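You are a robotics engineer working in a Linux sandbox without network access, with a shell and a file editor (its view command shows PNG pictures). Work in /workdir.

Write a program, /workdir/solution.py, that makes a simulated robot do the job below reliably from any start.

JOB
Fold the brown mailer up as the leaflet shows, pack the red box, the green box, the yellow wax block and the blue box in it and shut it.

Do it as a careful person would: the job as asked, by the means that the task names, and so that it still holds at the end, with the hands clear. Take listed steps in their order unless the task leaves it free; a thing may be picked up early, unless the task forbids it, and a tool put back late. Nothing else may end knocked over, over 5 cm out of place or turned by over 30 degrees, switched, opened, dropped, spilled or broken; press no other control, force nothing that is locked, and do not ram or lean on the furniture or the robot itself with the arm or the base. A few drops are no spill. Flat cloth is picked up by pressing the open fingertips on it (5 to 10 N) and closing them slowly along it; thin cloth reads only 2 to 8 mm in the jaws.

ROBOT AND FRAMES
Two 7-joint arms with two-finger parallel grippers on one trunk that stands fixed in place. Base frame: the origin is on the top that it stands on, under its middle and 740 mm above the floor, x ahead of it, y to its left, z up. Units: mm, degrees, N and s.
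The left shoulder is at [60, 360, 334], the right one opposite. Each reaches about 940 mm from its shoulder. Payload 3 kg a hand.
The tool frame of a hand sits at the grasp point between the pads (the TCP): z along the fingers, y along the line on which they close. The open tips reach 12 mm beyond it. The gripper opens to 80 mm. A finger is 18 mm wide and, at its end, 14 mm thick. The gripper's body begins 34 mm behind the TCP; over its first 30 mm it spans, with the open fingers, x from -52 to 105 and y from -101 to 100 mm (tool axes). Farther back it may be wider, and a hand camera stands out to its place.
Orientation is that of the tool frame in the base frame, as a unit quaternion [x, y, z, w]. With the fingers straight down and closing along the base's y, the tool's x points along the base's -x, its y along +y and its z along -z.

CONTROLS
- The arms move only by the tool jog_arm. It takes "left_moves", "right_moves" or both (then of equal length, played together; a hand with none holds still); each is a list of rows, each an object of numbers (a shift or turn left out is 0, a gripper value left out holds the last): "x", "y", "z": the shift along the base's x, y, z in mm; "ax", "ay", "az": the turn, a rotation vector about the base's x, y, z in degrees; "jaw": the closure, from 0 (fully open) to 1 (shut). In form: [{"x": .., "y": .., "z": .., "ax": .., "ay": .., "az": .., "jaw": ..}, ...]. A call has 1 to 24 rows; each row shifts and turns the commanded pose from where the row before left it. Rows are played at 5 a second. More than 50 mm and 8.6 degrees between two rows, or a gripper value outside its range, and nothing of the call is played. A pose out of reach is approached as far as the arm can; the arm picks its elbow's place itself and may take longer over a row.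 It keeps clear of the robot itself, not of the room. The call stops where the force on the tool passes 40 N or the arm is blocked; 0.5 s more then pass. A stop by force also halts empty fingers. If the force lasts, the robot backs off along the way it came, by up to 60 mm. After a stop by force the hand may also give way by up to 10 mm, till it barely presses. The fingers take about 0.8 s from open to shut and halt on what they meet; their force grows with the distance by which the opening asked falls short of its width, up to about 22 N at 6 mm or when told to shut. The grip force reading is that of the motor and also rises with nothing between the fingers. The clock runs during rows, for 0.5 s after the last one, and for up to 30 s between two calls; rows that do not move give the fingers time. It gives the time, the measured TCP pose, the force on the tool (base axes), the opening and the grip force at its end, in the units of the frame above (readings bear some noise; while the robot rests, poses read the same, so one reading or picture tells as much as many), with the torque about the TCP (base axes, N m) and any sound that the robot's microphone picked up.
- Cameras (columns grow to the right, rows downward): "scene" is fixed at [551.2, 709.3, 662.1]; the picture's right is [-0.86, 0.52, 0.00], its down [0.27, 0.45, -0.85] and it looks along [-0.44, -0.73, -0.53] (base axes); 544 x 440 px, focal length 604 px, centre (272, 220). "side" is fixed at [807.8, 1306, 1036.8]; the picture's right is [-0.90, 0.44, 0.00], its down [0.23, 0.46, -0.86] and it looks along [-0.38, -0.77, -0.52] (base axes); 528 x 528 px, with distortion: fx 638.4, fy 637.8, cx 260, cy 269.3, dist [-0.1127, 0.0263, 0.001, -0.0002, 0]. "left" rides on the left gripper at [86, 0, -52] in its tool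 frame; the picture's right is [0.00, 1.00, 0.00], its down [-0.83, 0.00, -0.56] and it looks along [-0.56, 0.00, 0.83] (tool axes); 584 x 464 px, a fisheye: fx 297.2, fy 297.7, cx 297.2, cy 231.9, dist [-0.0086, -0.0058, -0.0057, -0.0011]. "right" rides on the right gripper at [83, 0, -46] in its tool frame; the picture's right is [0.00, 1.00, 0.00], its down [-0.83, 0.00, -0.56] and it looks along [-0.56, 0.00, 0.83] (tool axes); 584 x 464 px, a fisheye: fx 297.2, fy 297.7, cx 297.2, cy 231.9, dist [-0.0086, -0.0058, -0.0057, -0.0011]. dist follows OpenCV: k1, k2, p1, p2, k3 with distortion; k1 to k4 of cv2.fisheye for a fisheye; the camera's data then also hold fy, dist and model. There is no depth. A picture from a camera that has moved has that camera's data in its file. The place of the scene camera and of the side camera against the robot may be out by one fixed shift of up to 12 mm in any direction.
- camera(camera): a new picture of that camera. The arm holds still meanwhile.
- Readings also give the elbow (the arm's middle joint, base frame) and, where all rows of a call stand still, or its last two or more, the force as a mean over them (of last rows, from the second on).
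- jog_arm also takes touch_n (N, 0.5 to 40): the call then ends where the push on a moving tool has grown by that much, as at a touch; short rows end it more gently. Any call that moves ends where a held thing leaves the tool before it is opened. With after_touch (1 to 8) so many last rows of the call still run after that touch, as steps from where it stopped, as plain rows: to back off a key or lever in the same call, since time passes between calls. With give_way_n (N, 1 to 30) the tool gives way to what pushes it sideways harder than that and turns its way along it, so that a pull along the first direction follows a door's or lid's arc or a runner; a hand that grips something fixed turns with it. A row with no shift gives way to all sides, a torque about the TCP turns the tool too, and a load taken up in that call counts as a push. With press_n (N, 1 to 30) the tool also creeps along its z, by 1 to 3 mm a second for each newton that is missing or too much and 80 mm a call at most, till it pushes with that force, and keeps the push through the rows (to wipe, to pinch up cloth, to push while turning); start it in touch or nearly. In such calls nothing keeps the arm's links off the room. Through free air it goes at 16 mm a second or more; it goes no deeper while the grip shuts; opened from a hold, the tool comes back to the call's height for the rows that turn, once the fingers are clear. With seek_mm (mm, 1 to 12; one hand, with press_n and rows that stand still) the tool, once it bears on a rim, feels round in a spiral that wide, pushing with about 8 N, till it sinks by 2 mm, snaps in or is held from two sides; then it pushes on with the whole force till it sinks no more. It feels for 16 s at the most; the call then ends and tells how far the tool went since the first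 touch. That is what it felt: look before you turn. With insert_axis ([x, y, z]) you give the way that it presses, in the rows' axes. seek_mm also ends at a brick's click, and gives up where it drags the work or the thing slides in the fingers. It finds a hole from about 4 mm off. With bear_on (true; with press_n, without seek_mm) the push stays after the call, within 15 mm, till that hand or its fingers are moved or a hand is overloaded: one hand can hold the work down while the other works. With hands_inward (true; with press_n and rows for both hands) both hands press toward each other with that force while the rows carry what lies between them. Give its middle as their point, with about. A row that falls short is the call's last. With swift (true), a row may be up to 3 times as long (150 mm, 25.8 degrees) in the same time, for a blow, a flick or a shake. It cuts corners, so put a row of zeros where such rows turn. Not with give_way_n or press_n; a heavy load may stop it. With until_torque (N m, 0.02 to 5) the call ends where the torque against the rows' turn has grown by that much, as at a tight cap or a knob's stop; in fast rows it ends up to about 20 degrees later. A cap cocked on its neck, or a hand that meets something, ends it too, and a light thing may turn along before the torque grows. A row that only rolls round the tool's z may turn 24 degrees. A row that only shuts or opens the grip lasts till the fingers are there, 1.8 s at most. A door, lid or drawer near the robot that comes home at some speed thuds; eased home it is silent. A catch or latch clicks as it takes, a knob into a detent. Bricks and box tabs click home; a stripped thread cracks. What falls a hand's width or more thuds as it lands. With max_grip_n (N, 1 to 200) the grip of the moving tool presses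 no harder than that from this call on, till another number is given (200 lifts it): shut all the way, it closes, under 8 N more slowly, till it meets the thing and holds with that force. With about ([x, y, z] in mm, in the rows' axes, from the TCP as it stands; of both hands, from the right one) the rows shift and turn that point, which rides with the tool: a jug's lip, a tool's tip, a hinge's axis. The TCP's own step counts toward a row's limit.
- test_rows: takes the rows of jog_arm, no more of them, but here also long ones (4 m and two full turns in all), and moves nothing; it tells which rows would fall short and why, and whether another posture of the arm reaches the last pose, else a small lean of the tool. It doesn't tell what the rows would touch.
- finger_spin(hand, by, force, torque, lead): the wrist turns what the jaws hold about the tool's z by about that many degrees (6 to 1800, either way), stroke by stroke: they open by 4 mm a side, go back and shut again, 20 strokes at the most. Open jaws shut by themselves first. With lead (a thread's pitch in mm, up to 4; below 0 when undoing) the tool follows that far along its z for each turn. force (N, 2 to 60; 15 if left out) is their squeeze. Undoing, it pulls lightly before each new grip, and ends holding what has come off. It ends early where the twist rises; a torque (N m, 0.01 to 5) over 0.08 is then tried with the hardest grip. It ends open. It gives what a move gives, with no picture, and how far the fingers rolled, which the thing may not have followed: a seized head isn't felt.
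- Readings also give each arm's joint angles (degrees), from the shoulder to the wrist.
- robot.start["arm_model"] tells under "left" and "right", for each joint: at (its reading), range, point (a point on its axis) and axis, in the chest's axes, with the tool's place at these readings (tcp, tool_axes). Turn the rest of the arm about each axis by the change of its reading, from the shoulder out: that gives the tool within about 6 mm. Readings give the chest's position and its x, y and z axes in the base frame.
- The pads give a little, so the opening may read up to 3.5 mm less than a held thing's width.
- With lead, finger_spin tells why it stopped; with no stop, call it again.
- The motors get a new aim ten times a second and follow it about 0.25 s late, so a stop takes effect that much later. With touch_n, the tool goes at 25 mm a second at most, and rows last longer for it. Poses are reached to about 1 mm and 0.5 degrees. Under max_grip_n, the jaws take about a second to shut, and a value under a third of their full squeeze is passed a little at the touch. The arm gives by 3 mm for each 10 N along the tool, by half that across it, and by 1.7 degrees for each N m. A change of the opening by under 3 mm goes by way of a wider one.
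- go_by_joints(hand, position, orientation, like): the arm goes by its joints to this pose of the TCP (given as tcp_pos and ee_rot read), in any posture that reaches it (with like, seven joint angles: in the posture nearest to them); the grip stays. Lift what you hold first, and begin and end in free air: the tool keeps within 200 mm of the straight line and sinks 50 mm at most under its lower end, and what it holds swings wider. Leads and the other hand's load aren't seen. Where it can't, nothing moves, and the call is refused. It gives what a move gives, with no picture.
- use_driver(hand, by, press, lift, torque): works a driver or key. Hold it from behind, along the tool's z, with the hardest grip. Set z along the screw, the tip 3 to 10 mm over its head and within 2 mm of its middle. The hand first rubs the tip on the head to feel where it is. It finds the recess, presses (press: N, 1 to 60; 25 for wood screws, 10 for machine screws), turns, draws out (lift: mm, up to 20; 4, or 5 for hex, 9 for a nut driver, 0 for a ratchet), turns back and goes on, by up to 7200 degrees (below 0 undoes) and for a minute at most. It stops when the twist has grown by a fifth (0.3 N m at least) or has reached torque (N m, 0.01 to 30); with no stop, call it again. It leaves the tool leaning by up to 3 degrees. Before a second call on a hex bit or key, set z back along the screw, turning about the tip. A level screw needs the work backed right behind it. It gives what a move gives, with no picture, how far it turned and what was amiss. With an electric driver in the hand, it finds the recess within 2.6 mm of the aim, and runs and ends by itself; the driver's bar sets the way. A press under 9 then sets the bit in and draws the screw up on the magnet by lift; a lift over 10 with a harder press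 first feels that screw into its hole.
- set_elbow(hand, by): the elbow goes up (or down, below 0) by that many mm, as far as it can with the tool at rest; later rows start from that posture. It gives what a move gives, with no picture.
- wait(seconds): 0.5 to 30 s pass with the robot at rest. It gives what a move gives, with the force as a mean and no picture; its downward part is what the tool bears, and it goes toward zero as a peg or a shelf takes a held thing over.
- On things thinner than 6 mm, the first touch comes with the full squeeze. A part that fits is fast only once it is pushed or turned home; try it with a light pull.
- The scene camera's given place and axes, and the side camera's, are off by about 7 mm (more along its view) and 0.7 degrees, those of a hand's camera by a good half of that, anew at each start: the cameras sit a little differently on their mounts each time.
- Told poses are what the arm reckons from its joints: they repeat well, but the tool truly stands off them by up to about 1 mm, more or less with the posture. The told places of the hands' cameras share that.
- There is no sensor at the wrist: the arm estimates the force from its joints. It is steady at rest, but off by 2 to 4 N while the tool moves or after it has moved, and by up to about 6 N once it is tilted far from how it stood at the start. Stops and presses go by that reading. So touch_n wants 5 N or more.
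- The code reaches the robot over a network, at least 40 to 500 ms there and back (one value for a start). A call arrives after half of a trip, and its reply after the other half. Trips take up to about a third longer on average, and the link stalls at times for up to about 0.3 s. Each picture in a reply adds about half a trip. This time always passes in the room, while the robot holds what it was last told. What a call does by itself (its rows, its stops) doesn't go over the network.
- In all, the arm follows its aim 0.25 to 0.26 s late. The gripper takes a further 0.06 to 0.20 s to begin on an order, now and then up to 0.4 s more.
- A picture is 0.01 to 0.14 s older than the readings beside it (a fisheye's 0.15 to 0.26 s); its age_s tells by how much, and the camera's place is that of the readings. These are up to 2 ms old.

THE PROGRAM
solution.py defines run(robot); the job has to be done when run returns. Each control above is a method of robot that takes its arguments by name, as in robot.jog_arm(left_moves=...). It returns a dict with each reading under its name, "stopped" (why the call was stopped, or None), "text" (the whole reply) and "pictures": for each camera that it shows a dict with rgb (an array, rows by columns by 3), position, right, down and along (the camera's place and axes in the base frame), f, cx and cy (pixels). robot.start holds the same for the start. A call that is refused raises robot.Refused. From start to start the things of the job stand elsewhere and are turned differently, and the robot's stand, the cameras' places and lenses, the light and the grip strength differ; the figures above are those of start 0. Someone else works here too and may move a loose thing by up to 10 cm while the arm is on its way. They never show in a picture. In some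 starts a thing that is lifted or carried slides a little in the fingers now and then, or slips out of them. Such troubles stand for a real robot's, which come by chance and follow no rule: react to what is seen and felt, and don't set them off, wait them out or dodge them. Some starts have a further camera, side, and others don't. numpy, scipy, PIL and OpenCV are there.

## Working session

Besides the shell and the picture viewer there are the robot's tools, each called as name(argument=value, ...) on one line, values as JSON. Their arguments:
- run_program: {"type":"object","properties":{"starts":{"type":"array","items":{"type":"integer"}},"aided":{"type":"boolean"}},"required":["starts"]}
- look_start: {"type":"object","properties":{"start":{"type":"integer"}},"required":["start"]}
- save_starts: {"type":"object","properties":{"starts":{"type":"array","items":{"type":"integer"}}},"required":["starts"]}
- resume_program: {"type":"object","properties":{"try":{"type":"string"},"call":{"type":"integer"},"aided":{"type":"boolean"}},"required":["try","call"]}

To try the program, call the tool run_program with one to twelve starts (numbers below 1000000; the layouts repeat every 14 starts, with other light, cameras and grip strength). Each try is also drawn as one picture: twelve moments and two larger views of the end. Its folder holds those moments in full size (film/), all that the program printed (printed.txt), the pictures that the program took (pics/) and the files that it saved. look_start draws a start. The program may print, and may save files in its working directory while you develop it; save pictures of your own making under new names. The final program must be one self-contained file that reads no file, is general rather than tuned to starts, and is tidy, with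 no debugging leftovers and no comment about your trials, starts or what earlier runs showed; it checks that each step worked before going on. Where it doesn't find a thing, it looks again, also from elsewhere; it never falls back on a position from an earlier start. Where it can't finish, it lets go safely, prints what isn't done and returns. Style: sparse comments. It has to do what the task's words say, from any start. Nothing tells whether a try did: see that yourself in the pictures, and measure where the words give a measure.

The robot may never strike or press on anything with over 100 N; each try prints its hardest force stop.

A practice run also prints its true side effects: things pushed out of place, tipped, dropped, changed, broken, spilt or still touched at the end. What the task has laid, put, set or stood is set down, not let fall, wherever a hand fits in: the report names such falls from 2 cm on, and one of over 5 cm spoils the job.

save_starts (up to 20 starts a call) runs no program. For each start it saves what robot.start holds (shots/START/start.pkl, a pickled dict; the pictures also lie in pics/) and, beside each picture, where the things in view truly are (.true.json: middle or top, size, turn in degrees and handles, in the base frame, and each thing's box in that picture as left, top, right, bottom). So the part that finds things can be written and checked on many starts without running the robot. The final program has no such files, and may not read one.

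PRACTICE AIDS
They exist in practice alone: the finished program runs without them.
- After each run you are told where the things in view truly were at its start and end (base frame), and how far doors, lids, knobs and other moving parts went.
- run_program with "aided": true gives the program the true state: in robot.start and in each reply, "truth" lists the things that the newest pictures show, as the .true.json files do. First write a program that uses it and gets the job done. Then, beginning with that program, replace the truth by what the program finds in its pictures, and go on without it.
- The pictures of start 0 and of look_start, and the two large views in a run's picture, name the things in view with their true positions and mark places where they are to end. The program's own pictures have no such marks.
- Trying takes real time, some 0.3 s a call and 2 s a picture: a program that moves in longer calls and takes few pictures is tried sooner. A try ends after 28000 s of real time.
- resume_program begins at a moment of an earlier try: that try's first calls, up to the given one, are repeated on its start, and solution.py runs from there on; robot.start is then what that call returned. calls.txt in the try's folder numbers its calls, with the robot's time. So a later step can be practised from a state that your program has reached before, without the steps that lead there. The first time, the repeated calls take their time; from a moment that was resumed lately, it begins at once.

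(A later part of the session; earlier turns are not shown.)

```bash
cd /workdir && ls && wc -l core.py model.py sight.py strokes.py job.py dev.py lg.py mock.py && cat core.py
```

```text
__pycache__
a.txt
b.txt
calls.py
cam.py
col.py
core.py
core_old2.py
dev.py
dev_old2.py
ed.py
job.py
job_old1.py
job_old2.py
kin.py
lg.py
lib.py
log.pkl
m.sh
ma.sh
mk
mock.py
model.py
mont.py
n.sh
opt.py
pics
runs
s_all.py
s_dev.py
s_end.py
s_fold.py
shots
sight.py
solution.py
st.py
start0
strokes.py
t.py
v
vis.py
  447 core.py
  109 model.py
  345 sight.py
  260 strokes.py
  520 job.py
  122 dev.py
   18 lg.py
  104 mock.py
 1925 total
import itertools
from functools import cached_property, partial, reduce

import cv2
import numpy as np
from scipy.sparse.csgraph import dijkstra
from scipy.spatial import cKDTree
from scipy.spatial.transform import Rotation as Rot

# Everything is reckoned in a frame in which the mailer lies on the -y side: the
# arm on that side is NEAR, the other one FAR. The arms are mirror images.
NEAR, FAR = 0, 1
FLIP = np.array([1.0, -1.0, 1.0])
UP = np.array([0.0, 0.0, 1.0])
TIP = 12.0


class Failed(Exception):
    pass


def vec(*a):
    return np.array(a, float)


def unit(a):
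    return a / (np.linalg.norm(a, axis=-1, keepdims=True) + 1e-12)


def sin(a):
    return np.sin(np.radians(a))


def cos(a):
    return np.cos(np.radians(a))


def wrap(a, period=360.0):
    return (a + period / 2) % period - period / 2


def turn(axis, angle):
    i, j = [(1, 2), (2, 0), (0, 1)][axis]
    R = np.zeros(np.shape(angle) + (3, 3))
    R[..., axis, axis] = 1
    R[..., i, i] = R[..., j, j] = cos(angle)
    R[..., j, i] = sin(angle)
    R[..., i, j] = -R[..., j, i]
    return R


def hand(heading, lean=0.0, toward=0.0):
    """Fingers down, camera toward `heading`, wrist leaning toward `toward`."""
    tilt = turn(2, toward) @ turn(1, lean) @ turn(2, -toward)
    return tilt @ turn(2, heading) @ np.diag([1.0, -1.0, -1.0])


def rotvec(R):
    return Rot.from_matrix(R).as_rotvec(degrees=True)


def mirrored(p, R):
    return p * FLIP, R * np.outer(FLIP, FLIP)


def blend(start, goal, f):
    (p, R, g), (p1, R1, g1) = start, goal
    return p + f * (p1 - p), Rot.from_rotvec(f * rotvec(R1 @ R.T), degrees=True).as_matrix() @ R, g + f * (g1 - g)


def between(start, path, step, angle):
    """Cuts a path of (position, rotation, opening) into short steps."""
    out = []
    for goal in path:
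        (p, R, g), (p1, R1, g1) = start, goal
        n = max(1, int(np.ceil(max(np.linalg.norm(p1 - p) / step, np.linalg.norm(rotvec(R1 @ R.T)) / angle,
                                   abs(g1 - g) / 20) - 1e-6)))
        out += [blend(start, goal, (k + 1) / n) for k in range(n)]
        start = goal
    return out


# ---------------------------------------------------------------- arm model

SHOULDER = vec(60, -360, 334)
OFFSETS = np.array([[0, 0, 0], [0, 0, 0], [0, 0, 316], [82.5, 0, 0], [-82.5, 0, 384], [0, 0, 0],
                    [-88, 0, 207]])
LOW = vec(-164, -99, -164, 6, -164, -33, -209)
HIGH = vec(164, 99, 164, 174, 164, 179, 119)
CAPSULES = [
    (0, (0, 0, -200), (0, 0, -100), 72), (0, (0, -75, 0), (0, 75, 0), 64),
    (0, (0, 0, -130), (0, -70, 0), 60), (1, (0, 70, 0), (0, 0, 130), 57),
    (1, (0, 0, 130), (0, 0, 230), 57), (2, (0, 0, -80), (82, 55, 0), 55),
    (3, (0, -60, 0), (0, 60, 0), 52), (3, (0, -55, 0), (-82, 0, 80), 55),
    (3, (-82, 0, 80), (-82, 0, 170), 57), (4, (0, 30, -200), (0, 85, -120), 35),
    (4, (0, 85, -120), (0, 85, -20), 35), (4, (0, 0, 0), (0, 80, 0), 50),
    (5, (0, 0, 0), (-88, 0, 0), 47), (5, (-88, 0, -40), (-88, 0, 60), 46),
    (6, (0, 0, -132), (0, -85, -132), 24), (6, (0, -80, -56), (0, 80, -56), 23),
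    (6, (0, -72, -76), (0, 72, -76), 29), (6, (-34, 0, -60), (-34, 0, -74), 22),
    (6, (30, 0, -92), (80, 0, -70), 8), (6, (90, 0, -58), (90, 0, -58), 20)]
TRUNK = [((0, 0, 0), (0, 0, 45), 52), ((-85, 0, 110), (36, 0, 110), 32),
         ((0, 0, 110), (-160, 0, 1020), 19), ((-150, 0, 1050), (-150, 0, 1050), 90)]
TRUNK += [((60, y, z), (60, y, z), 102) for y in (-360, 360) for z in (20, 70, 110)]


class Bench:
    """What bounds the work: the leaflet's foot (middle and facing), the edge of the goods' board, the bench's edge."""
    leaflet, board, edge = (900.0, 0.0, 0.0), (70.0, 0.0), None

    @classmethod
    def room(cls, c):
        x, y, z = np.moveaxis(c, -1, 0)
        walls = np.minimum.reduce([0.58 * z + 0.81 * (x + 230), 800 - np.abs(y), np.maximum(700 - z, 330 - np.abs(x - 100))])
        if cls.edge is None:
            return np.minimum.reduce([walls, 620 - x, np.maximum(z - 310, 200 - x)])
        depth, along, _ = np.moveaxis((c - vec(*cls.leaflet[:2], 0)) @ turn(2, cls.leaflet[2]), -1, 0)
        leaflet = np.maximum.reduce([0.58 * z - 0.81 * depth, np.abs(along) - 215, z - 270])
        beside = np.maximum(cls.board[0] + cls.board[1] * x - y, x - 320)
        goods = np.minimum(np.maximum(beside, z - 12), np.maximum(beside + 20, z - 32))
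        return np.minimum.reduce([walls, np.where(z > 5, leaflet, 99), goods, max(690, cls.leaflet[0] + 240) - x])


def beads(a, b, r):
    n = int(np.ceil(np.linalg.norm(np.subtract(b, a)) / (0.8 * r))) + 1
    return [(*c, r) for c in np.linspace(a, b, n)]


BALLS = np.array([(link, *b) for link, *c in CAPSULES for b in beads(*c)])
BALL_LINK, BALL_R = BALLS[:, 0].astype(int), BALLS[:, 4]
TRUNK_BALLS = np.array([b for c in TRUNK for b in beads(*c)])


def links(q):
    """Origins and axes of the near arm's links; the last is the tool frame."""
    p, R = SHOULDER + np.zeros((len(q), 3)), np.eye(3)
    ps, Rs = [], []
    for i in range(7):
        p = p + R @ OFFSETS[i]
        R = R @ turn(1 if i % 2 else 2, q[:, i])
        ps.append(p)
        Rs.append(R)
    return np.stack(ps, 1), np.stack(Rs, 1)


def tool_pose(arm, q):
    ps, Rs = links(q[None])
    return mirrored(ps[0, 6], Rs[0, 6]) if arm == FAR else (ps[0, 6], Rs[0, 6])


def jacobian(ps, Rs):
    axes = np.stack([Rs[:, i, :, 1 if i % 2 else 2] for i in range(7)], 1)
    return np.concatenate([np.cross(axes, ps[:, 6:] - ps) / 300, axes], 2)


def solve(arm, p, R, q, rounds):
    """Least-motion inverse kinematics from each of the postures q."""
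    if arm == FAR:
        p, R = mirrored(p, R)
    for k in range(rounds + 1):
        ps, Rs = links(q)
        e = np.c_[(p - ps[:, 6]) / 300, np.radians(rotvec(R @ Rs[:, 6].transpose(0, 2, 1)))]
        done = np.abs(e).max(1) < 1e-3
        if k == rounds or done.all():
            return q, done
        Jt = jacobian(ps, Rs)
        gram = Jt.transpose(0, 2, 1) @ Jt + 1e-3 * np.eye(6)
        dq = np.degrees(Jt @ np.linalg.solve(gram, e[..., None]))[..., 0]
        q = np.clip(q + dq / np.maximum(1, np.abs(dq).max(1, keepdims=True) / 25), LOW, HIGH)


def body(arm, q, gap):
    """Balls that cover the arm, the four on the fingers last."""
    ps, Rs = links(q)
    fingers = [(0, s * (gap / 2 + y), z) for s in (-1, 1) for y, z in ((6, 2), (15, -22))]
    link = np.r_[BALL_LINK, [6] * 4]
    c = ps[:, link] + (Rs[:, link] @ np.r_[BALLS[:, 1:4], fingers][..., None])[..., 0]
    return c * FLIP if arm == FAR else c, np.r_[BALL_R, [11] * 4], link


def gap_between(c, r, c2, r2):
    d2 = (c ** 2).sum(-1)[..., None] + (c2 ** 2).sum(-1)[..., None, :] - 2 * c @ np.swapaxes(c2, -1, -2)
    return (np.sqrt(np.maximum(d2, 0)) - r[:, None] - r2).min((-1, -2))


def clearance(arm, q, gap, others=None, things=None):
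    """Least distance from the robot, the bounds of the work space and the things."""
    c, r, link = body(arm, q, gap)
    outer, inner = link >= 5, link <= 1
    d = np.minimum(gap_between(c[:, link >= 2], r[link >= 2], TRUNK_BALLS[:, :3], TRUNK_BALLS[:, 3]),
                   gap_between(c[:, link >= 4], r[link >= 4], c[:, inner], r[inner]))
    if others is not None:
        d = np.minimum(d, gap_between(c, r + 8 * (link < 6), *others))
    z = c[..., 2]
    d = np.minimum(d, (Bench.room(c) - r).min(1) + 5)
    d = np.minimum(d, (z - r)[:, (link >= 2) & (link < 6)].min(1) - 15)
    if things is not None:
        near = things.query(c[:, link >= 3], distance_upper_bound=120)[0] - r[link >= 3]
        d = np.minimum.reduce([d, near.min(1), (z - r)[:, outer].min(1) - 25])
    return d


def swivel(q):
    """How far the elbow is swung out of the upright plane."""
    return np.degrees(np.arcsin(np.abs(links(q)[1][:, 3, 2, 1])))


def solutions(arm, p, R):
    """Postures that reach a pose, with the elbow swung more or less to either side."""
    def distinct(q, ok):
        q = q[ok & (np.abs(q[:, 2]) < 75) & (swivel(q) < 45) & (links(q)[0][:, 3, 2] > 480)]
        keep = []
        for one in q[np.argsort(swivel(q))]:
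            if not keep or np.abs(one - keep).max(1).min() > 12:
                keep.append(one)
        return np.reshape(keep, (-1, 7))

    x, y, _ = p * (FLIP if arm == FAR else 1) - SHOULDER
    seeds = vec(*[(np.degrees(np.arctan2(y, x)) - swing, 15 + abs(swing) / 4, swing, 135, twist, 40, roll)
                  for swing in (-60, 0, 60) for twist in (-50, 0, 50) for roll in (-150, -45, 60)])
    q = distinct(*solve(arm, p, R, seeds, 25))
    for _ in range(2 if len(q) else 0):
        idle = np.linalg.svd(jacobian(*links(q)))[0][:, :, -1]
        q = distinct(*solve(arm, p, R, np.clip(np.concatenate([q + by * idle for by in (0, -44, -22, 22, 44)]), LOW, HIGH), 4))
    return q


def postures(arm, path, others=None, things=None, hint=None):
    """Ways for the arm to follow the path, the best first: (room, joint angles)."""
    q = solutions(arm, *path[0][:2])
    room, trail = np.full(len(q), 30.0), q[:, None]
    for p, R, g in path[:1] + between(path[0], path[1:], 40, 15):
        if len(q):
            q1, ok = solve(arm, p, R, q, 6)
            ok &= np.abs(q1 - q).max(1) < 40
            slack = (np.minimum(q1 - LOW, HIGH - q1) * vec(2, 2, 2, 6, 2, 2, 2)).min(1)
            room = np.minimum.reduce([room, slack, clearance(arm, q1, g, others)])
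            if things is not None:
                c, r, link = body(arm, q1, g)
                upper = (link >= 3) & (link <= 5)
                near = things.query(c[:, upper], distance_upper_bound=100)[0] - r[upper]
                room = np.minimum(room, near.min(1))
            q, room, trail = q1[ok], room[ok], np.concatenate([trail, q1[:, None]], 1)[ok]
    if not len(q):
        return []
    merit = room + np.minimum(room, 12) - 0.15 * (swivel(trail[:, 0]) + swivel(q)) - 0.01 * np.abs(np.diff(trail, axis=1)).sum((1, 2))
    if hint is not None:
        merit -= 0.02 * np.abs(trail[:, 0] - hint).max(1)
    return [(room[i], trail[i]) for i in np.argsort(-merit)]


def route(arm, q0, q1, gap, others, things):
    """A short chain of postures that leads from q0 to q1 on straight lines in joint space."""
    ends = clearance(arm, np.array([q0, q1]), gap, others, things)

    def free(a, b, margin):
        q = np.linspace(a, b, int(np.abs(b - a).max() / 2.5) + 2)
        need = np.minimum(margin, np.minimum(ends[0] - 3 + 0.6 * np.abs(q - q0).max(1),
                                             ends[1] - 3 + 0.6 * np.abs(q - q1).max(1)))
        p = links(q)[0][:, 6]
        if (np.linalg.norm(p - np.linspace(p[0], p[-1], len(p)), axis=1).max() > 170
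                or p[:, 2].min() < min(p[0, 2], p[-1, 2]) - 40):
            return False
        return all((clearance(arm, q[k::4], gap, others, things) >= need[k::4]).all()
                   for k in range(min(4, len(q))))

    if free(q0, q1, 24):
        return [q1]
    vias, rng = [], np.random.default_rng(1)
    for q, by in itertools.product(np.linspace(q0, q1, 5), itertools.product((0, 100), (0,), (0, 60, 130, 200))):
        p, R = tool_pose(arm, q)
        vias.append(solve(arm, p + by, R, q[None], 8)[0][0])
    spread = rng.normal(0, 1, (400, 7)) * rng.uniform(5, 50, (400, 1)) - vec(0, 8, 0, 8, 0, 0, 0)
    vias = np.clip(np.r_[vias, q0 + rng.uniform(-0.1, 1.1, (400, 1)) * (q1 - q0) + spread], LOW + 4, HIGH - 4)
    vias = vias[(np.abs(vias[:, 1]) < 50) & (swivel(vias) < 45)]
    room = clearance(arm, vias, gap, others, things)
    for margin in (24, 12, 6):
        nodes = np.r_[[q1, q0], vias[room > margin + 12][:90]]
        balls = body(arm, nodes, gap)[0][:, ::6]
        cost = np.linalg.norm(balls[:, None] - balls, axis=-1).max(-1) + 80
        for _ in range(250):
            total, onward = dijkstra(cost, indices=0, return_predecessors=True)
            if np.isinf(total[1]):
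                break
            way = [1]
            while way[-1] and free(nodes[way[-1]], nodes[onward[way[-1]]], margin):
                way.append(onward[way[-1]])
            if way[-1] == 0:
                return list(nodes[way[1:]])
            cost[way[-1], onward[way[-1]]] = cost[onward[way[-1]], way[-1]] = 0
    return None


# ---------------------------------------------------------------- the robot

class Arms:
    def __init__(self, robot):
        self.robot, self.reading = robot, robot.start
        self.names, self.flip = ("right", "left"), np.ones(3)
        self.aim = [(*self.pose(a), self.gap(a)) for a in (NEAR, FAR)]
        self.things, self.pressing, self.heard = None, {}, ""

    def mirror(self):
        self.names, self.flip = self.names[::-1], self.flip * FLIP
        self.aim = [(*mirrored(p, R), g) for p, R, g in self.aim[::-1]]

    def read(self, arm, what):
        return np.array(self.reading[f"{self.names[arm]}_{what}"], float)

    def convert(self, p, R):
        return p * self.flip, R * np.outer(self.flip, self.flip)

    def pose(self, arm):
        return self.convert(self.read(arm, "tcp_pos"), Rot.from_quat(self.read(arm, "ee_rot")).as_matrix())

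    def joints(self, arm):
        return self.read(arm, "joint angles")

    def gap(self, arm):
        return float(self.read(arm, "finger_gap"))

    def force(self, arm):
        return self.read(arm, "ft_force") * self.flip

    def balls(self, arm):
        c, r, _ = body(arm, self.joints(arm)[None], self.gap(arm))
        return c[0], r

    def halted(self):
        self.aim = [(*self.pose(arm), self.aim[arm][2]) for arm in (NEAR, FAR)]

    def wait(self, seconds):
        self.reading = self.robot.wait(seconds=seconds)

    def rows(self, arm, steps):
        rows = []
        for p, R, g in steps:
            shift, swing = self.convert(p - self.aim[arm][0], R @ self.aim[arm][1].T)
            values = [*shift, *rotvec(swing), np.clip(1 - g / 80, 0, 1)]
            rows.append(dict(zip(("x", "y", "z", "ax", "ay", "az", "jaw"), map(float, values))))
            self.aim[arm] = p, R, g
        return rows

    def jog(self, steps, **options):
        moves = {self.names[arm] + "_moves": self.rows(arm, steps[arm]) for arm in steps}
        self.reading = self.robot.jog_arm(**moves, **options)
        self.heard += self.reading["text"]
        why = self.reading["stopped"]
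        if why:
            self.halted()
        elif "out of reach" in self.reading["text"]:
            for arm in steps:
                if np.linalg.norm(self.pose(arm)[0] - self.aim[arm][0]) > 25:
                    why = "fell short"
                self.aim[arm] = (*self.pose(arm), self.aim[arm][2])
        return why

    def together(self, paths, speed=40.0, spin=30.0):
        """Both hands follow their paths, point by point in step."""
        steps, last = [], list(self.aim)
        for goals in zip(*paths):
            n = max(len(between(a, [b], speed / 5, spin / 5)) for a, b in zip(last, goals))
            steps += [[blend(a, b, (k + 1) / n) for a, b in zip(last, goals)] for k in range(n)]
            last = goals
        for k in range(0, len(steps), 24):
            why = self.jog(dict(enumerate(zip(*steps[k:k + 24]))))
            if why:
                raise Failed(f"the arms {why}")

    def move(self, arm, path, speed=100.0, spin=40.0, jolts=1, undo=True, **options):
        """Follows the path, going on after so many jolts and else back again; False if a touch ended it."""
        path, done = [self.aim[arm]] + between(self.aim[arm], path, speed / 5, spin / 5), 1
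        while done < len(path):
            rows = path[done:done + 24]
            why = self.jog({arm: rows}, **options)
            if not why:
                done += len(rows)
                continue
            if "as was asked" in why:
                return False
            here, axes, _ = self.aim[arm]
            done += np.argmin([np.linalg.norm(p - here) + np.linalg.norm(rotvec(R @ axes.T)) for p, R, _ in rows])
            if not ("force" in why or "left the tool" in why) or jolts == 0:
                if undo:
                    self.move(arm, path[done - 1::-1], 200, undo=False)
                raise Failed(f"the {self.names[arm]} arm {why}")
            if 1 - arm in self.pressing:
                self.press(1 - arm, self.pressing[1 - arm])
            path[done:done + 1] = between(self.aim[arm], [path[done]], speed / 5, spin / 5)
            jolts -= 1
        return True

    def press(self, arm, force):
        for _ in range(3):
            why = self.jog({arm: [self.aim[arm]] * 7}, press_n=force, bear_on=True, insert_axis=[0, 0, -1])
            self.aim[arm] = (*self.pose(arm), self.aim[arm][2])
            if not why:
                self.pressing[arm] = force
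                return
        raise Failed(f"the {self.names[arm]} arm {why}")

    def shift(self, arm, by, gap=None, **options):
        p, R, g = self.aim[arm]
        return self.move(arm, [(p + by, R, g if gap is None else gap)], **options)

    def swing(self, arm, q):
        """Goes to the posture by the joints; a last stretch that they refuse is jogged."""
        line = np.linspace(self.joints(arm), q, 17)
        poses = [(*tool_pose(arm, via), self.aim[arm][2]) for via in line]
        for k in (16, 14, 12, 8, 0):
            position, axes = self.convert(*poses[k][:2])
            try:
                self.reading = self.robot.go_by_joints(
                    hand=self.names[arm], position=position.tolist(),
                    orientation=Rot.from_matrix(axes).as_quat().tolist(), like=line[k].tolist())
            except self.robot.Refused:
                continue
            self.aim[arm] = poses[k]
            if self.reading["stopped"]:
                self.halted()
                raise Failed(f"the {self.names[arm]} arm {self.reading['stopped']}")
            break
        self.move(arm, poses[k + 1:], speed=200)

    def go(self, arm, q):
        way = route(arm, self.joints(arm), q, self.gap(arm), self.balls(1 - arm), self.things)
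        for via in way or []:
            self.swing(arm, via)
        return way is not None

    def approach(self, arm, *paths, sweeping=False):
        """Brings the hand to the start of the first path that leaves the arm room, and returns its index."""
        options = []
        for k, path in enumerate(paths):
            ways = postures(arm, path, self.balls(1 - arm), None if sweeping else self.things, self.joints(arm))
            options += [(room - 3 * rank - k / 2, trail[0], k) for rank, (room, trail) in enumerate(ways[:3]) if room > -5]
            if ways and ways[0][0] > 15:
                break
        for _, q, k in sorted(options, key=lambda option: -option[0])[:4]:
            if np.abs(q - self.joints(arm)).max() < 0.5 or self.go(arm, q):
                if abs(self.aim[arm][2] - paths[k][0][2]) > 1:
                    self.move(arm, paths[k][:1])
                return k
        raise Failed(f"the {self.names[arm]} arm finds no free way")

    def picture(self, arm):
        picture = self.robot.camera(camera=self.names[arm])["pictures"][self.names[arm]]
        return {**picture, **{k: np.array(picture[k]) * self.flip for k in ("position", "right", "down", "along")}}
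```

```bash
cd /workdir && cat model.py
```

```text
from core import *


# ---------------------------------------------------------------- the mailer

# The blank in its own frame: u across, v toward the lid, z up; sides are +1 and -1.
# Each panel has its parent, a point on its crease, the way it points and its outline.
CARD = 3.0
HALF_U, HALF_V = 102.5, 63.5
GOODS = {"red box": (105, 36, 20), "green box": (66, 34, 20), "yellow wax block": (60, 35, 18), "blue box": (52, 30, 18)}
BOARD = (300, 150, 12)
FEET = np.array([b for c in TRUNK[:3] for b in beads(*c)]
                + [(60, -360, z, r) for z, r in ((10, 95), (50, 90), (90, 80), (130, 72), (170, 70), (230, 75))])


def symmetric(half):
    return half + [(-u, v) for u, v in half[::-1]]


PANELS = {
    "floor": (None, (0, 0), (0, 1), symmetric([(102.5, -63.5), (102.5, 63.5)])),
    "front": ("floor", (0, -63.5), (0, -1), symmetric([(99.5, -126), (99.5, -63.5)])),
    "back": ("floor", (0, 63.5), (0, 1), symmetric([(99.5, 63.5), (99.5, 126.5)])),
    "lid": ("back", (0, 126.5), (0, 1), symmetric([(92, 126.5), (92, 250)])),
    "tuck": ("lid", (0, 250), (0, 1), symmetric([(87, 250), (87, 287), (81, 301), (67, 307)]))}
for s in (1, -1):
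    for name, parent, u0, outline in [
            ("front ear", "front", 99.5, [(99.5, -124), (134, -122), (159.5, -109), (159.5, -67), (99.5, -67)]),
            ("back ear", "back", 99.5, [(99.5, 67), (159.5, 67), (159.5, 109), (134, 122), (99.5, 124)]),
            ("outer", "floor", 102.5, [(102.5, -64.5), (166, -64.5), (166, 64.5), (102.5, 64.5)]),
            ("rim", ("outer", s), 166, [(166, -61), (173, -61), (173, 61), (166, 61)]),
            ("inner", ("rim", s), 173, [(173, -61), (234.5, -58), (234.5, 58), (173, 61)]),
            ("wing", "lid", 92, [(92, 128), (104, 131), (118, 139), (129, 152), (140, 172), (146, 190),
                                 (146, 224), (92, 242)])]:
        PANELS[name, s] = (parent, (s * u0, 0), (s, 0), [(s * u, v) for u, v in outline[::s]])


class Mailer:
    def __init__(self, x, y, yaw, angles=()):
        self.place = vec(x, y, yaw)
        self.angles = {**dict.fromkeys(PANELS, 0.0), **dict(angles)}

    def at(self, *p):
        return vec(*self.place[:2], 0) + turn(2, self.place[2]) @ vec(*p)

    def local(self, p):
        return (p - vec(*self.place[:2], 0)) @ turn(2, self.place[2])

    def path(self, path):
        return [(self.at(*p), turn(2, self.place[2]) @ R, g) for p, R, g in path]

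    def frames(self):
        """For each panel, the turn and shift that take the flat blank's points to it."""
        out = {None: (turn(2, self.place[2]), vec(*self.place[:2], CARD / 2))}
        for name, (parent, crease, (du, dv), _) in PANELS.items():
            R, t = out[parent]
            fold = turn(0, dv * self.angles[name]) if dv else turn(1, -du * self.angles[name])
            c = vec(*crease, 0)
            out[name] = R @ fold, t + R @ (c - fold @ c)
        return out

    def point(self, panel, u, v):
        R, t = self.frames()[panel]
        return t + R @ vec(u, v, 0)

    def cloud(self, names=PANELS):
        frames = self.frames()
        return np.concatenate([GRIDS[n] @ frames[n][0].T + frames[n][1] for n in names])

    def put(self, place):
        return Mailer(*place, self.angles)

    def bent(self, angles):
        return Mailer(*self.place, {**self.angles, **angles})

    def chord(self):
        """The slope of the line from the back wall's foot to the end of the tuck flap."""
        _, v, z = self.local(self.point("tuck", 0, 307))
        return np.degrees(np.arctan2(z - CARD / 2, v - HALF_V))

    def room(self):
        """How far the card is from what it may not touch; flat card slides under the robot's feet."""
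        points = self.cloud()
        standing = points[points[:, 2] > 6]
        room = min(Bench.room(points).min(), Bench.edge - 25 - points[:, 0].mean())
        if len(standing):
            room = min(room, gap_between(standing, np.full(len(standing), 5), FEET[:, :3], FEET[:, 3]))
        return room

    def way(self, goal):
        """Places that lead to the goal, each shifted to where the card has room."""
        steps = int(max(abs(goal[2] - self.place[2]) / 15, np.linalg.norm(goal[:2] - self.place[:2]) / 50)) + 1
        shifts = [vec(x, y, 0) for x in range(-75, 76, 15) for y in range(-45, 46, 15)]
        places, last = [], np.zeros(3)
        for place in np.linspace(self.place, goal, steps + 1)[1:-1]:
            last = max(shifts, key=lambda shift: min(20, self.put(place + shift).room())
                       - 0.05 * np.linalg.norm(shift) - 0.05 * np.linalg.norm(shift - last))
            places.append(place + last)
        return places + [vec(*goal)]


def grid(outline, step=8.0):
    ring = np.array(outline, np.float32)
    us, vs = (np.linspace(a, b, int((b - a) / step) + 2) for a, b in zip(ring.min(0), ring.max(0)))
    return np.array([(u, v, 0) for u in us for v in vs
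                     if cv2.pointPolygonTest(ring, (float(u), float(v)), True) > -1])


GRIDS = {name: grid(panel[3]) for name, panel in PANELS.items()}
```

```bash
cd /workdir && cat sight.py
```

```text
from model import *


# ---------------------------------------------------------------- seeing

WAYS = 12


class View:
    """A hand camera's picture, with its edges by direction and the parts of it that the robot hides."""

    def __init__(self, picture, mount, balls):
        self.picture, self.mount, self.rgb = picture, mount, picture["rgb"]
        self.size = vec(*self.rgb.shape[1::-1])
        self.focal, self.centre = vec(picture["f"], picture.get("fy", picture["f"])), vec(picture["cx"], picture["cy"])
        self.angles = np.linspace(0, 1.25, 200)
        if picture.get("model") == "fisheye":
            self.radii = self.angles * np.polyval([*picture["dist"][::-1], 1], self.angles ** 2)
        else:
            self.radii = np.tan(self.angles)
        self.mounted()
        self.find_edges()
        columns, rows = np.meshgrid(*(np.arange(2, n + 2, 4) for n in self.size))
        c, r = balls[0] - self.eye, balls[1] + 5
        c, r = (a[np.linalg.norm(c, axis=1) > r + 25] for a in (c, r))
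        rays = self.rays(np.stack([columns, rows], -1))
        along = rays.astype(np.float32) @ c.T.astype(np.float32)
        hit = along > np.sqrt((c ** 2).sum(1) - r ** 2)
        self.depth = np.where(hit, along - r / 2, 1e4).min(-1) * (rays @ self.axes[:, 2] > cos(58))
        self.depth[[0, -1]] = self.depth[:, [0, -1]] = 0

    def mounted(self):
        """Applies the mount's error: a shift and a turn in the camera's own axes."""
        axes = np.array([self.picture[k] for k in ("right", "down", "along")]).T
        self.eye = self.picture["position"] + axes @ self.mount[:3]
        self.axes = axes @ Rot.from_rotvec(self.mount[3:], degrees=True).as_matrix()

    def find_edges(self):
        shade = np.log(cv2.GaussianBlur(self.rgb.astype(np.float32), (0, 0), 0.7) + 25)
        gx, gy = (cv2.Sobel(shade, -1, *d, scale=1 / 8) for d in ((1, 0), (0, 1)))
        slopes = []
        for a in np.arange(WAYS) * 180 / WAYS:
            x, y = np.meshgrid(np.arange(-5, 6), np.arange(-5, 6))
            line = np.exp(-((x * cos(a) + y * sin(a)) / 0.6) ** 2 - ((y * cos(a) - x * sin(a)) / 3.5) ** 2)
            slope = cv2.filter2D(gx * float(cos(a)) + gy * float(sin(a)), -1, line / line.sum())
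            slopes.append(np.sqrt((slope ** 2).mean(-1)))
        self.slopes = np.array(slopes)
        self.sure = self.slopes ** 2 / (self.slopes ** 2 + 0.022 ** 2) * (self.slopes / (self.slopes.max(0) + 1e-6)) ** 3
        self.blurred = {}

    def evidence(self, blur):
        if blur not in self.blurred:
            self.blurred[blur] = np.array([cv2.GaussianBlur(s, (0, 0), blur) - cv2.GaussianBlur(s, (0, 0), 2 * blur + 4)
                                           for s in self.sure]) * (0.8 + blur / 2)
        return self.blurred[blur]

    def project(self, points):
        p = (points - self.eye) @ self.axes
        r = np.hypot(p[..., 0], p[..., 1]) + 1e-9
        scale = np.interp(np.arctan2(r, p[..., 2]), self.angles, self.radii, right=9) / r
        return self.centre + self.focal * p[..., :2] * scale[..., None]

    def rays(self, pixels):
        p = (pixels - self.centre) / self.focal
        angle = np.interp(np.linalg.norm(p, axis=-1), self.radii, self.angles)[..., None]
        return np.concatenate([unit(p) * np.sin(angle), np.cos(angle)], -1) @ self.axes.T

    def cells(self, pixels):
        column, row = np.moveaxis(np.clip(pixels + 0.5, 0, self.size - 1).astype(int), -1, 0)
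        return row, column

    def shows(self, points):
        row, column = self.cells(self.project(points))
        return np.linalg.norm(points - self.eye, axis=-1) < self.depth[row // 4, column // 4]

    def lines(self, points, tangents):
        """Pixels, normals, direction classes and weights of short pieces of edge."""
        pixels = self.project(points)
        along = self.project(points + tangents) - pixels
        normals = unit(along[..., ::-1] * (1, -1))
        way = np.round(np.arctan2(normals[..., 1], normals[..., 0]) * WAYS / np.pi).astype(int) % WAYS
        return pixels, normals, way, np.minimum(np.linalg.norm(along, axis=-1), 1) * self.shows(points)

    def match(self, points, tangents, blur):
        """For each piece of edge, how well the picture bears it out, and its weight."""
        pixels, _, way, weight = self.lines(points, tangents)
        return self.evidence(blur)[(way, *self.cells(pixels))], weight

    def snap(self, points, tangents, span):
        """The nearest strong edge across each piece: its pixel, normal and weight."""
        pixels, normals, way, weight = self.lines(points, tangents)
        offsets = np.arange(-2 * span - 1, 2 * span + 1.1, 0.5)
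        x, y = np.moveaxis(pixels[:, None] + offsets[:, None] * normals[:, None], -1, 0)
        y = np.clip(y, 2, self.size[1] - 3) + way[:, None] * self.size[1]
        slope = cv2.remap(np.concatenate(self.slopes), x.astype(np.float32), y.astype(np.float32), cv2.INTER_CUBIC)
        left, middle, right = slope[:, :-2], slope[:, 1:-1], slope[:, 2:]
        merit = ((middle > left) & (middle >= right)) * middle ** 2 / (middle ** 2 + 0.025 ** 2)
        merit = merit * np.exp(-0.5 * (offsets[1:-1] / span) ** 2)
        best = np.arange(len(points)), merit.argmax(1)
        offset = offsets[1:-1][best[1]] + 0.25 * (right - left)[best] / np.maximum((2 * middle - left - right)[best], 1e-4)
        return pixels + np.clip(offset, offsets[0], offsets[-1])[:, None] * normals, normals, weight * merit[best]

    @cached_property
    def colours(self):
        """Masks by colour, judged against the bench's wood."""
        r, g, b = np.moveaxis(np.log(cv2.GaussianBlur(self.rgb.astype(np.float32), (0, 0), 1) + 6), -1, 0)
        bench = np.mgrid[-60:300:8, -420:280:8, 0:1].reshape(3, -1).T
        wood = self.cells(self.project(bench[self.shows(bench)]))
        red, yellow, bright = (c - (np.median(c[wood]) if len(wood[0]) > 50 else np.median(c)) for c in (r - g, g - b, g))
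        return {"red": (red > 0.22) & (yellow < 0.1), "green": (red < -0.3) & (yellow > -0.36),
                "blue": (yellow < -0.65) & (red > -0.9), "yellow": (yellow > 0.27) & (np.abs(red) < 0.2),
                "white": (yellow < -0.17) & (np.abs(red + 0.12) < 0.15) & (bright > 0.2)}

    def coloured(self, colour, points):
        return self.colours[colour][self.cells(self.project(points))] & self.shows(points)


def blank_edges():
    """Short pieces of the blank's cuts, creases and slots: panel, point, tangent, and the cut face's normal."""
    rings, pieces = [np.array(panel[3], np.float32) for panel in PANELS.values()], []
    for k, (name, ring) in enumerate(zip(PANELS, rings)):
        for a, b in zip(ring, np.roll(ring, -1, 0)):
            n, t = max(1, round(np.linalg.norm(b - a) / 9)), unit(b - a)
            out = vec(t[1], -t[0])
            for p in a + np.outer((np.arange(n) + 0.5) / n, b - a):
                if name == "front" and abs(p[0]) < 12 and out[1] < 0:
                    continue
                if not any(cv2.pointPolygonTest(other, tuple(p + 0.7 * out), False) > 0 for other in rings):
                    pieces += [(k, *p, w, *t, 0, *out, 0) for w in (CARD / 2, -CARD / 2)]
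                    continue
                pieces.append((k, *p, -CARD / 2, *t, 0, 0, 0, 0))
                if name[0] != "rim":
                    pieces.append((k, *(p - 2 * out), CARD / 2, *t, 0, 0, 0, 0))
    pieces += [(0, s * u, e * v, CARD / 2, 0, 1, 0, 0, 0, 0)
               for s in (1, -1) for e in (1, -1) for u in (94.5, 99) for v in (24, 30, 37, 43)]
    pieces = np.array(pieces)
    return pieces[:, 0].astype(int), pieces[:, 1:4], pieces[:, 4:7], pieces[:, 7:]


EDGE_PANEL, EDGE_POINT, EDGE_TANGENT, EDGE_CUT = blank_edges()
PANEL_MAP = np.full((460, 500), -1, np.int32)
for k, panel in enumerate(PANELS.values()):
    cv2.fillPoly(PANEL_MAP, [np.round(np.add(panel[3], (250, 140))).astype(np.int32)], k)


def edges(box, eye=None):
    """The mailer's pieces of edge as points and tangents, and which of them it doesn't hide from the eye."""
    R, t = map(np.array, zip(*box.frames().values()))
    points, tangents = (np.einsum("nij,nj->ni", R[EDGE_PANEL], a) for a in (EDGE_POINT, EDGE_TANGENT))
    points += t[EDGE_PANEL]
    if eye is None:
        return points, tangents, None
    eyes, ends = (eye - t)[:, None] @ R, (points - t[:, None]) @ R
    sight = unit(eyes[EDGE_PANEL, 0] - EDGE_POINT)
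    facing = (sight[:, 2] * EDGE_POINT[:, 2] > 0) | ((sight * EDGE_CUT).sum(1) > 0.3)
    f = eyes[..., 2] / (eyes[..., 2] - ends[..., 2] + 1e-9)
    u, v = np.moveaxis(np.clip((eyes + f[..., None] * (ends - eyes))[..., :2] + (250.5, 140.5), 0, (499, 459)).astype(int), -1, 0)
    panels = np.arange(len(R))[:, None]
    hidden = ((PANEL_MAP[v, u] == panels) & (panels != EDGE_PANEL) & (f > 0) & (f < 1)).any(0)
    return points, tangents, facing & ~hidden


def score(box, views, blur):
    total = 0.0
    for view in views:
        points, tangents, seen = edges(box, view.eye)
        match, weight = view.match(points[seen], tangents[seen], blur)
        total += (match - 0.1) @ weight
    return total


def support(box, views, panels=PANELS):
    """How much of these panels' edges should show, and the share of that which does."""
    found, due = 0.0, 1e-6
    for view in views:
        points, tangents, seen = edges(box, view.eye)
        seen &= np.array([name in panels for name in PANELS])[EDGE_PANEL]
        match, weight = view.match(points[seen], tangents[seen], 1)
        found, due = found + (match > 0.1) @ weight, due + weight.sum()
    return due, found / due


def refine(box, views, spans=(4, 3, 2, 1.5, 1, 1), loose=4.0, mounts=()):
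    """Draws the mailer's place and bends, and the given camera mounts, onto the pictures' edges."""
    names = list(PANELS)[1:]
    start = np.r_[box.place, [box.angles[name] for name in names], np.zeros(6 * len(mounts))]
    spread = np.r_[20, 20, 8, [loose] * len(names), [2.5, 2.5, 6, 0.35, 0.35, 0.35] * len(mounts)]
    x = np.concatenate([start[:3 + len(names)], *mounts])

    def built(x):
        for mount, values in zip(mounts, x[3 + len(names):].reshape(-1, 6)):
            mount[:] = values
        for view in views if mounts else ():
            view.mounted()
        return Mailer(*x[:3], zip(names, x[3:]))

    def misses(x):
        points = edges(built(x))[0]
        return np.concatenate([((view.project(points[seen]) - pixels) * normals).sum(1) * np.sqrt(weight) / 2
                               for view, seen, pixels, normals, weight in marks] + [(x - start) / spread])

    for span in spans:
        marks = []
        for view in views:
            points, tangents, seen = edges(built(x), view.eye)
            seen &= view.shows(points)
            if seen.any():
                marks.append((view, seen, *view.snap(points[seen], tangents[seen], span)))
        miss = misses(x)
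        J = np.array([misses(x + step) - miss for step in 0.01 * np.eye(len(x))]).T / 0.01
        x = x - np.linalg.solve(J.T @ J, J.T @ miss)
    return built(x)


def search(box, views, reach, swing):
    """The likeliest places of the mailer within so many mm and degrees of this one."""
    shifts = np.array([(x, y, 0) for x in np.arange(-reach, reach + 1, 7.0) for y in np.arange(-reach, reach + 1, 7.0)])
    found = []
    for a in np.arange(-swing, swing + 1, 3.0):
        total = 0
        for view in views:
            points, tangents, seen = edges(box.put(box.place + (0, 0, a)), view.eye)
            seen = np.flatnonzero(seen & EDGE_CUT.any(1))[::3]
            match, weight = view.match(points[seen] + shifts[:, None], tangents[seen], 3)
            total = total + (match * weight).sum(1)
        found.append((total.max(), box.place + shifts[total.argmax()] + (0, 0, a)))
    return [box.put(place) for _, place in sorted(found, key=lambda option: -option[0])[:4]]


def scan(box, views, ranges):
    """The best of all combinations of these bends."""
    return max((box.bent(dict(zip(ranges, values))) for values in itertools.product(*ranges.values())),
               key=lambda option: score(option, views, 2))


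def recognise(guess, views, doubts=(), reach=35, swing=12):
    """The mailer as the pictures show it, or None if they don't bear any likely state out."""
    box = max((refine(option, views) for option in search(guess, views, reach, swing)), key=lambda option: score(option, views, 1))
    due, share = support(box, views)
    return box if due > 40 and share > 0.5 else None


class Block:
    """A box that lies level."""

    def __init__(self, size, middle, yaw):
        self.size, self.middle, self.yaw = vec(*size), vec(*middle), yaw

    def outline(self, eye):
        """Points and tangents of the edges that face the eye, points on its top, and points just beside it."""
        R, half, axes = turn(2, self.yaw), self.size / 2, np.eye(3)
        eye, pieces, beside = (eye - self.middle) @ R, [], []
        for i, j, k in ((0, 1, 2), (1, 0, 2), (2, 0, 1)):
            for a, b in itertools.product((1, -1), repeat=2):
                line = np.outer(np.arange(4 - half[i], half[i] - 2, 6), axes[i]) + half * (a * axes[j] + b * axes[k])
                facing = int(a * eye[j] > half[j]) + int(b * eye[k] > half[k])
                pieces += [(*p, *axes[i]) for p in line if facing]
                beside += [p + 7 * a * axes[j] for p in line if facing == 1 and k == 2]
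        top = [half * (x, y, 1) for x in np.linspace(-0.9, 0.9, 9) for y in (-0.85, -0.3, 0.3, 0.85)]
        points, top, beside = (self.middle + np.array(a)[:, :3] @ R.T for a in (pieces, top, beside))
        return points, np.array(pieces)[:, 3:] @ R.T, top, beside

    def fit(self, view, colour, shifts=np.zeros((1, 3)), blur=1):
        """How well the picture's edges and colours bear it out at each of the shifts."""
        points, tangents, top, beside = self.outline(view.eye)
        match, weight = view.match(points + shifts[:, None], tangents, blur)
        merit = (match * weight).sum(1) / (weight.sum(1) + 0.15 * len(points))
        if colour:
            merit += (view.coloured(colour, top + shifts[:, None]).mean(1)
                      - 2 * view.coloured(colour, beside + shifts[:, None]).mean(1)) / 2
        return merit

    def refined(self, view):
        x = start = np.r_[self.middle, self.yaw]
        for span in (3, 2, 1.5, 1, 1):
            points, tangents = Block(self.size, x[:3], x[3]).outline(view.eye)[:2]
            pixels, normals, weight = view.snap(points, tangents, span)
            moves = [0, *np.eye(3), np.radians(np.cross(UP, points - x[:3]))]
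            miss, *J = (((view.project(points + move) - pixels) * normals).sum(1) * np.sqrt(weight) / 2 for move in moves)
            prior = 1 / vec(20, 20, 2, 10)
            J, miss = np.r_[(J - miss).T, np.diag(prior)], np.r_[miss, prior * (x - start)]
            x = x - np.linalg.solve(J.T @ J, J.T @ miss)
        return Block(self.size, x[:3], x[3])


def best_block(view, guesses, reach, colour=None):
    """The block that fits best within reach of the guesses, turned any way, and how well it fits."""
    shifts, found = np.mgrid[-reach:reach:4.0, -reach:reach:4.0, 0:1].reshape(3, -1).T, []
    for (size, middle), yaw in itertools.product(guesses, range(0, 180, 6)):
        merit = Block(size, middle, yaw).fit(view, colour, shifts, 2)
        found.append((merit.max(), Block(size, middle + shifts[merit.argmax()], yaw)))
    blocks = [block.refined(view) for _, block in sorted(found, key=lambda option: -option[0])[:6]]
    return max(((block.fit(view, colour)[0], block) for block in blocks), key=lambda option: option[0])


def find_good(view, name):
    """The thing of that name, lying flat or on its long side on the board or the bench, if it shows."""
    colour, (length, width, height), found = name.split()[0], GOODS[name], [(0.4, None)]
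    mask = view.colours[colour] & (cv2.resize(view.depth, view.rgb.shape[1::-1], interpolation=cv2.INTER_NEAREST) > 1e3)
    mask = cv2.morphologyEx(mask.astype(np.uint8), cv2.MORPH_CLOSE, np.ones((5, 5)))
    for contour in cv2.findContours(cv2.morphologyEx(mask, cv2.MORPH_OPEN, np.ones((3, 3))), cv2.RETR_EXTERNAL, cv2.CHAIN_APPROX_SIMPLE)[0]:
        rays = view.rays(cv2.convexHull(contour)[:, 0].astype(float))
        if rays[:, 2].max() > -0.35:
            continue
        ring = view.eye + rays * (20 - view.eye[2]) / rays[:, 2:]
        (x, y), sides, _ = cv2.minAreaRect(ring[:, :2].astype(np.float32))
        if 0.3 < np.prod(sides) / (length * width) < 3 and abs(y) < 340:
            guesses = [(size, vec(x, y, z + size[2] / 2)) for size in ((length, width, height), (length, height, width))
                       for z in (0, BOARD[2])]
            found.append(best_block(view, guesses, 20, colour))
    return max(found, key=lambda option: option[0])


def survey_leaflet(views):
    """Finds the foot of the leaflet, if that stands ahead."""
    points = np.moveaxis(np.mgrid[250:520:2, -450:300:2, 0:1][..., 0], 0, -1)
    white = np.any([view.coloured("white", points) for view in views], 0).astype(np.uint8)
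    Bench.edge = 700.0
    for contour in cv2.findContours(cv2.morphologyEx(white, cv2.MORPH_CLOSE, np.ones((5, 5))), cv2.RETR_EXTERNAL, cv2.CHAIN_APPROX_SIMPLE)[0]:
        ring = points[tuple(cv2.approxPolyDP(cv2.convexHull(contour), 3, True)[:, 0, ::-1].T)]
        for a, b in zip(ring, np.roll(ring, -1, 0)):
            x, y, _ = (a + b) / 2
            if abs(b[1] - a[1]) > 330 and np.cross(b - a, ring.mean(0) - a)[2] * (b[1] - a[1]) < 0:
                Bench.leaflet = x, y, np.degrees(np.arctan((a[0] - b[0]) / (b[1] - a[1])))
                return True
    return False


def survey_edge(views):
    """Finds the bench's edge ahead, in pictures taken from over the bench."""
    points = np.moveaxis(np.mgrid[260:380:1.0, -450:60:6, 0:1][..., 0], 0, -1)
    merit = sum(np.multiply(*view.match(points, vec(0, 1, 0), 1)).sum(1) for view in views)
    if merit.max() < 60:
        raise Failed("neither the leaflet nor the bench's edge is seen ahead")
    Bench.edge = points[merit.argmax(), 0, 0]


def survey_board(view, goods):
    """Finds the edge of the board under the goods."""
    middles = [block.middle for block in goods.values() if block]
    if middles:
        merit, board = best_block(view, [(BOARD, vec(*np.median(middles, 0)[:2], BOARD[2] / 2))], 60)
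        if merit > 0.2 and abs(wrap(board.yaw, 180)) < 30:
            slope = np.tan(np.radians(board.yaw))
            Bench.board = board.middle[1] - slope * board.middle[0] - BOARD[1] / 2 * np.hypot(1, slope), slope
```

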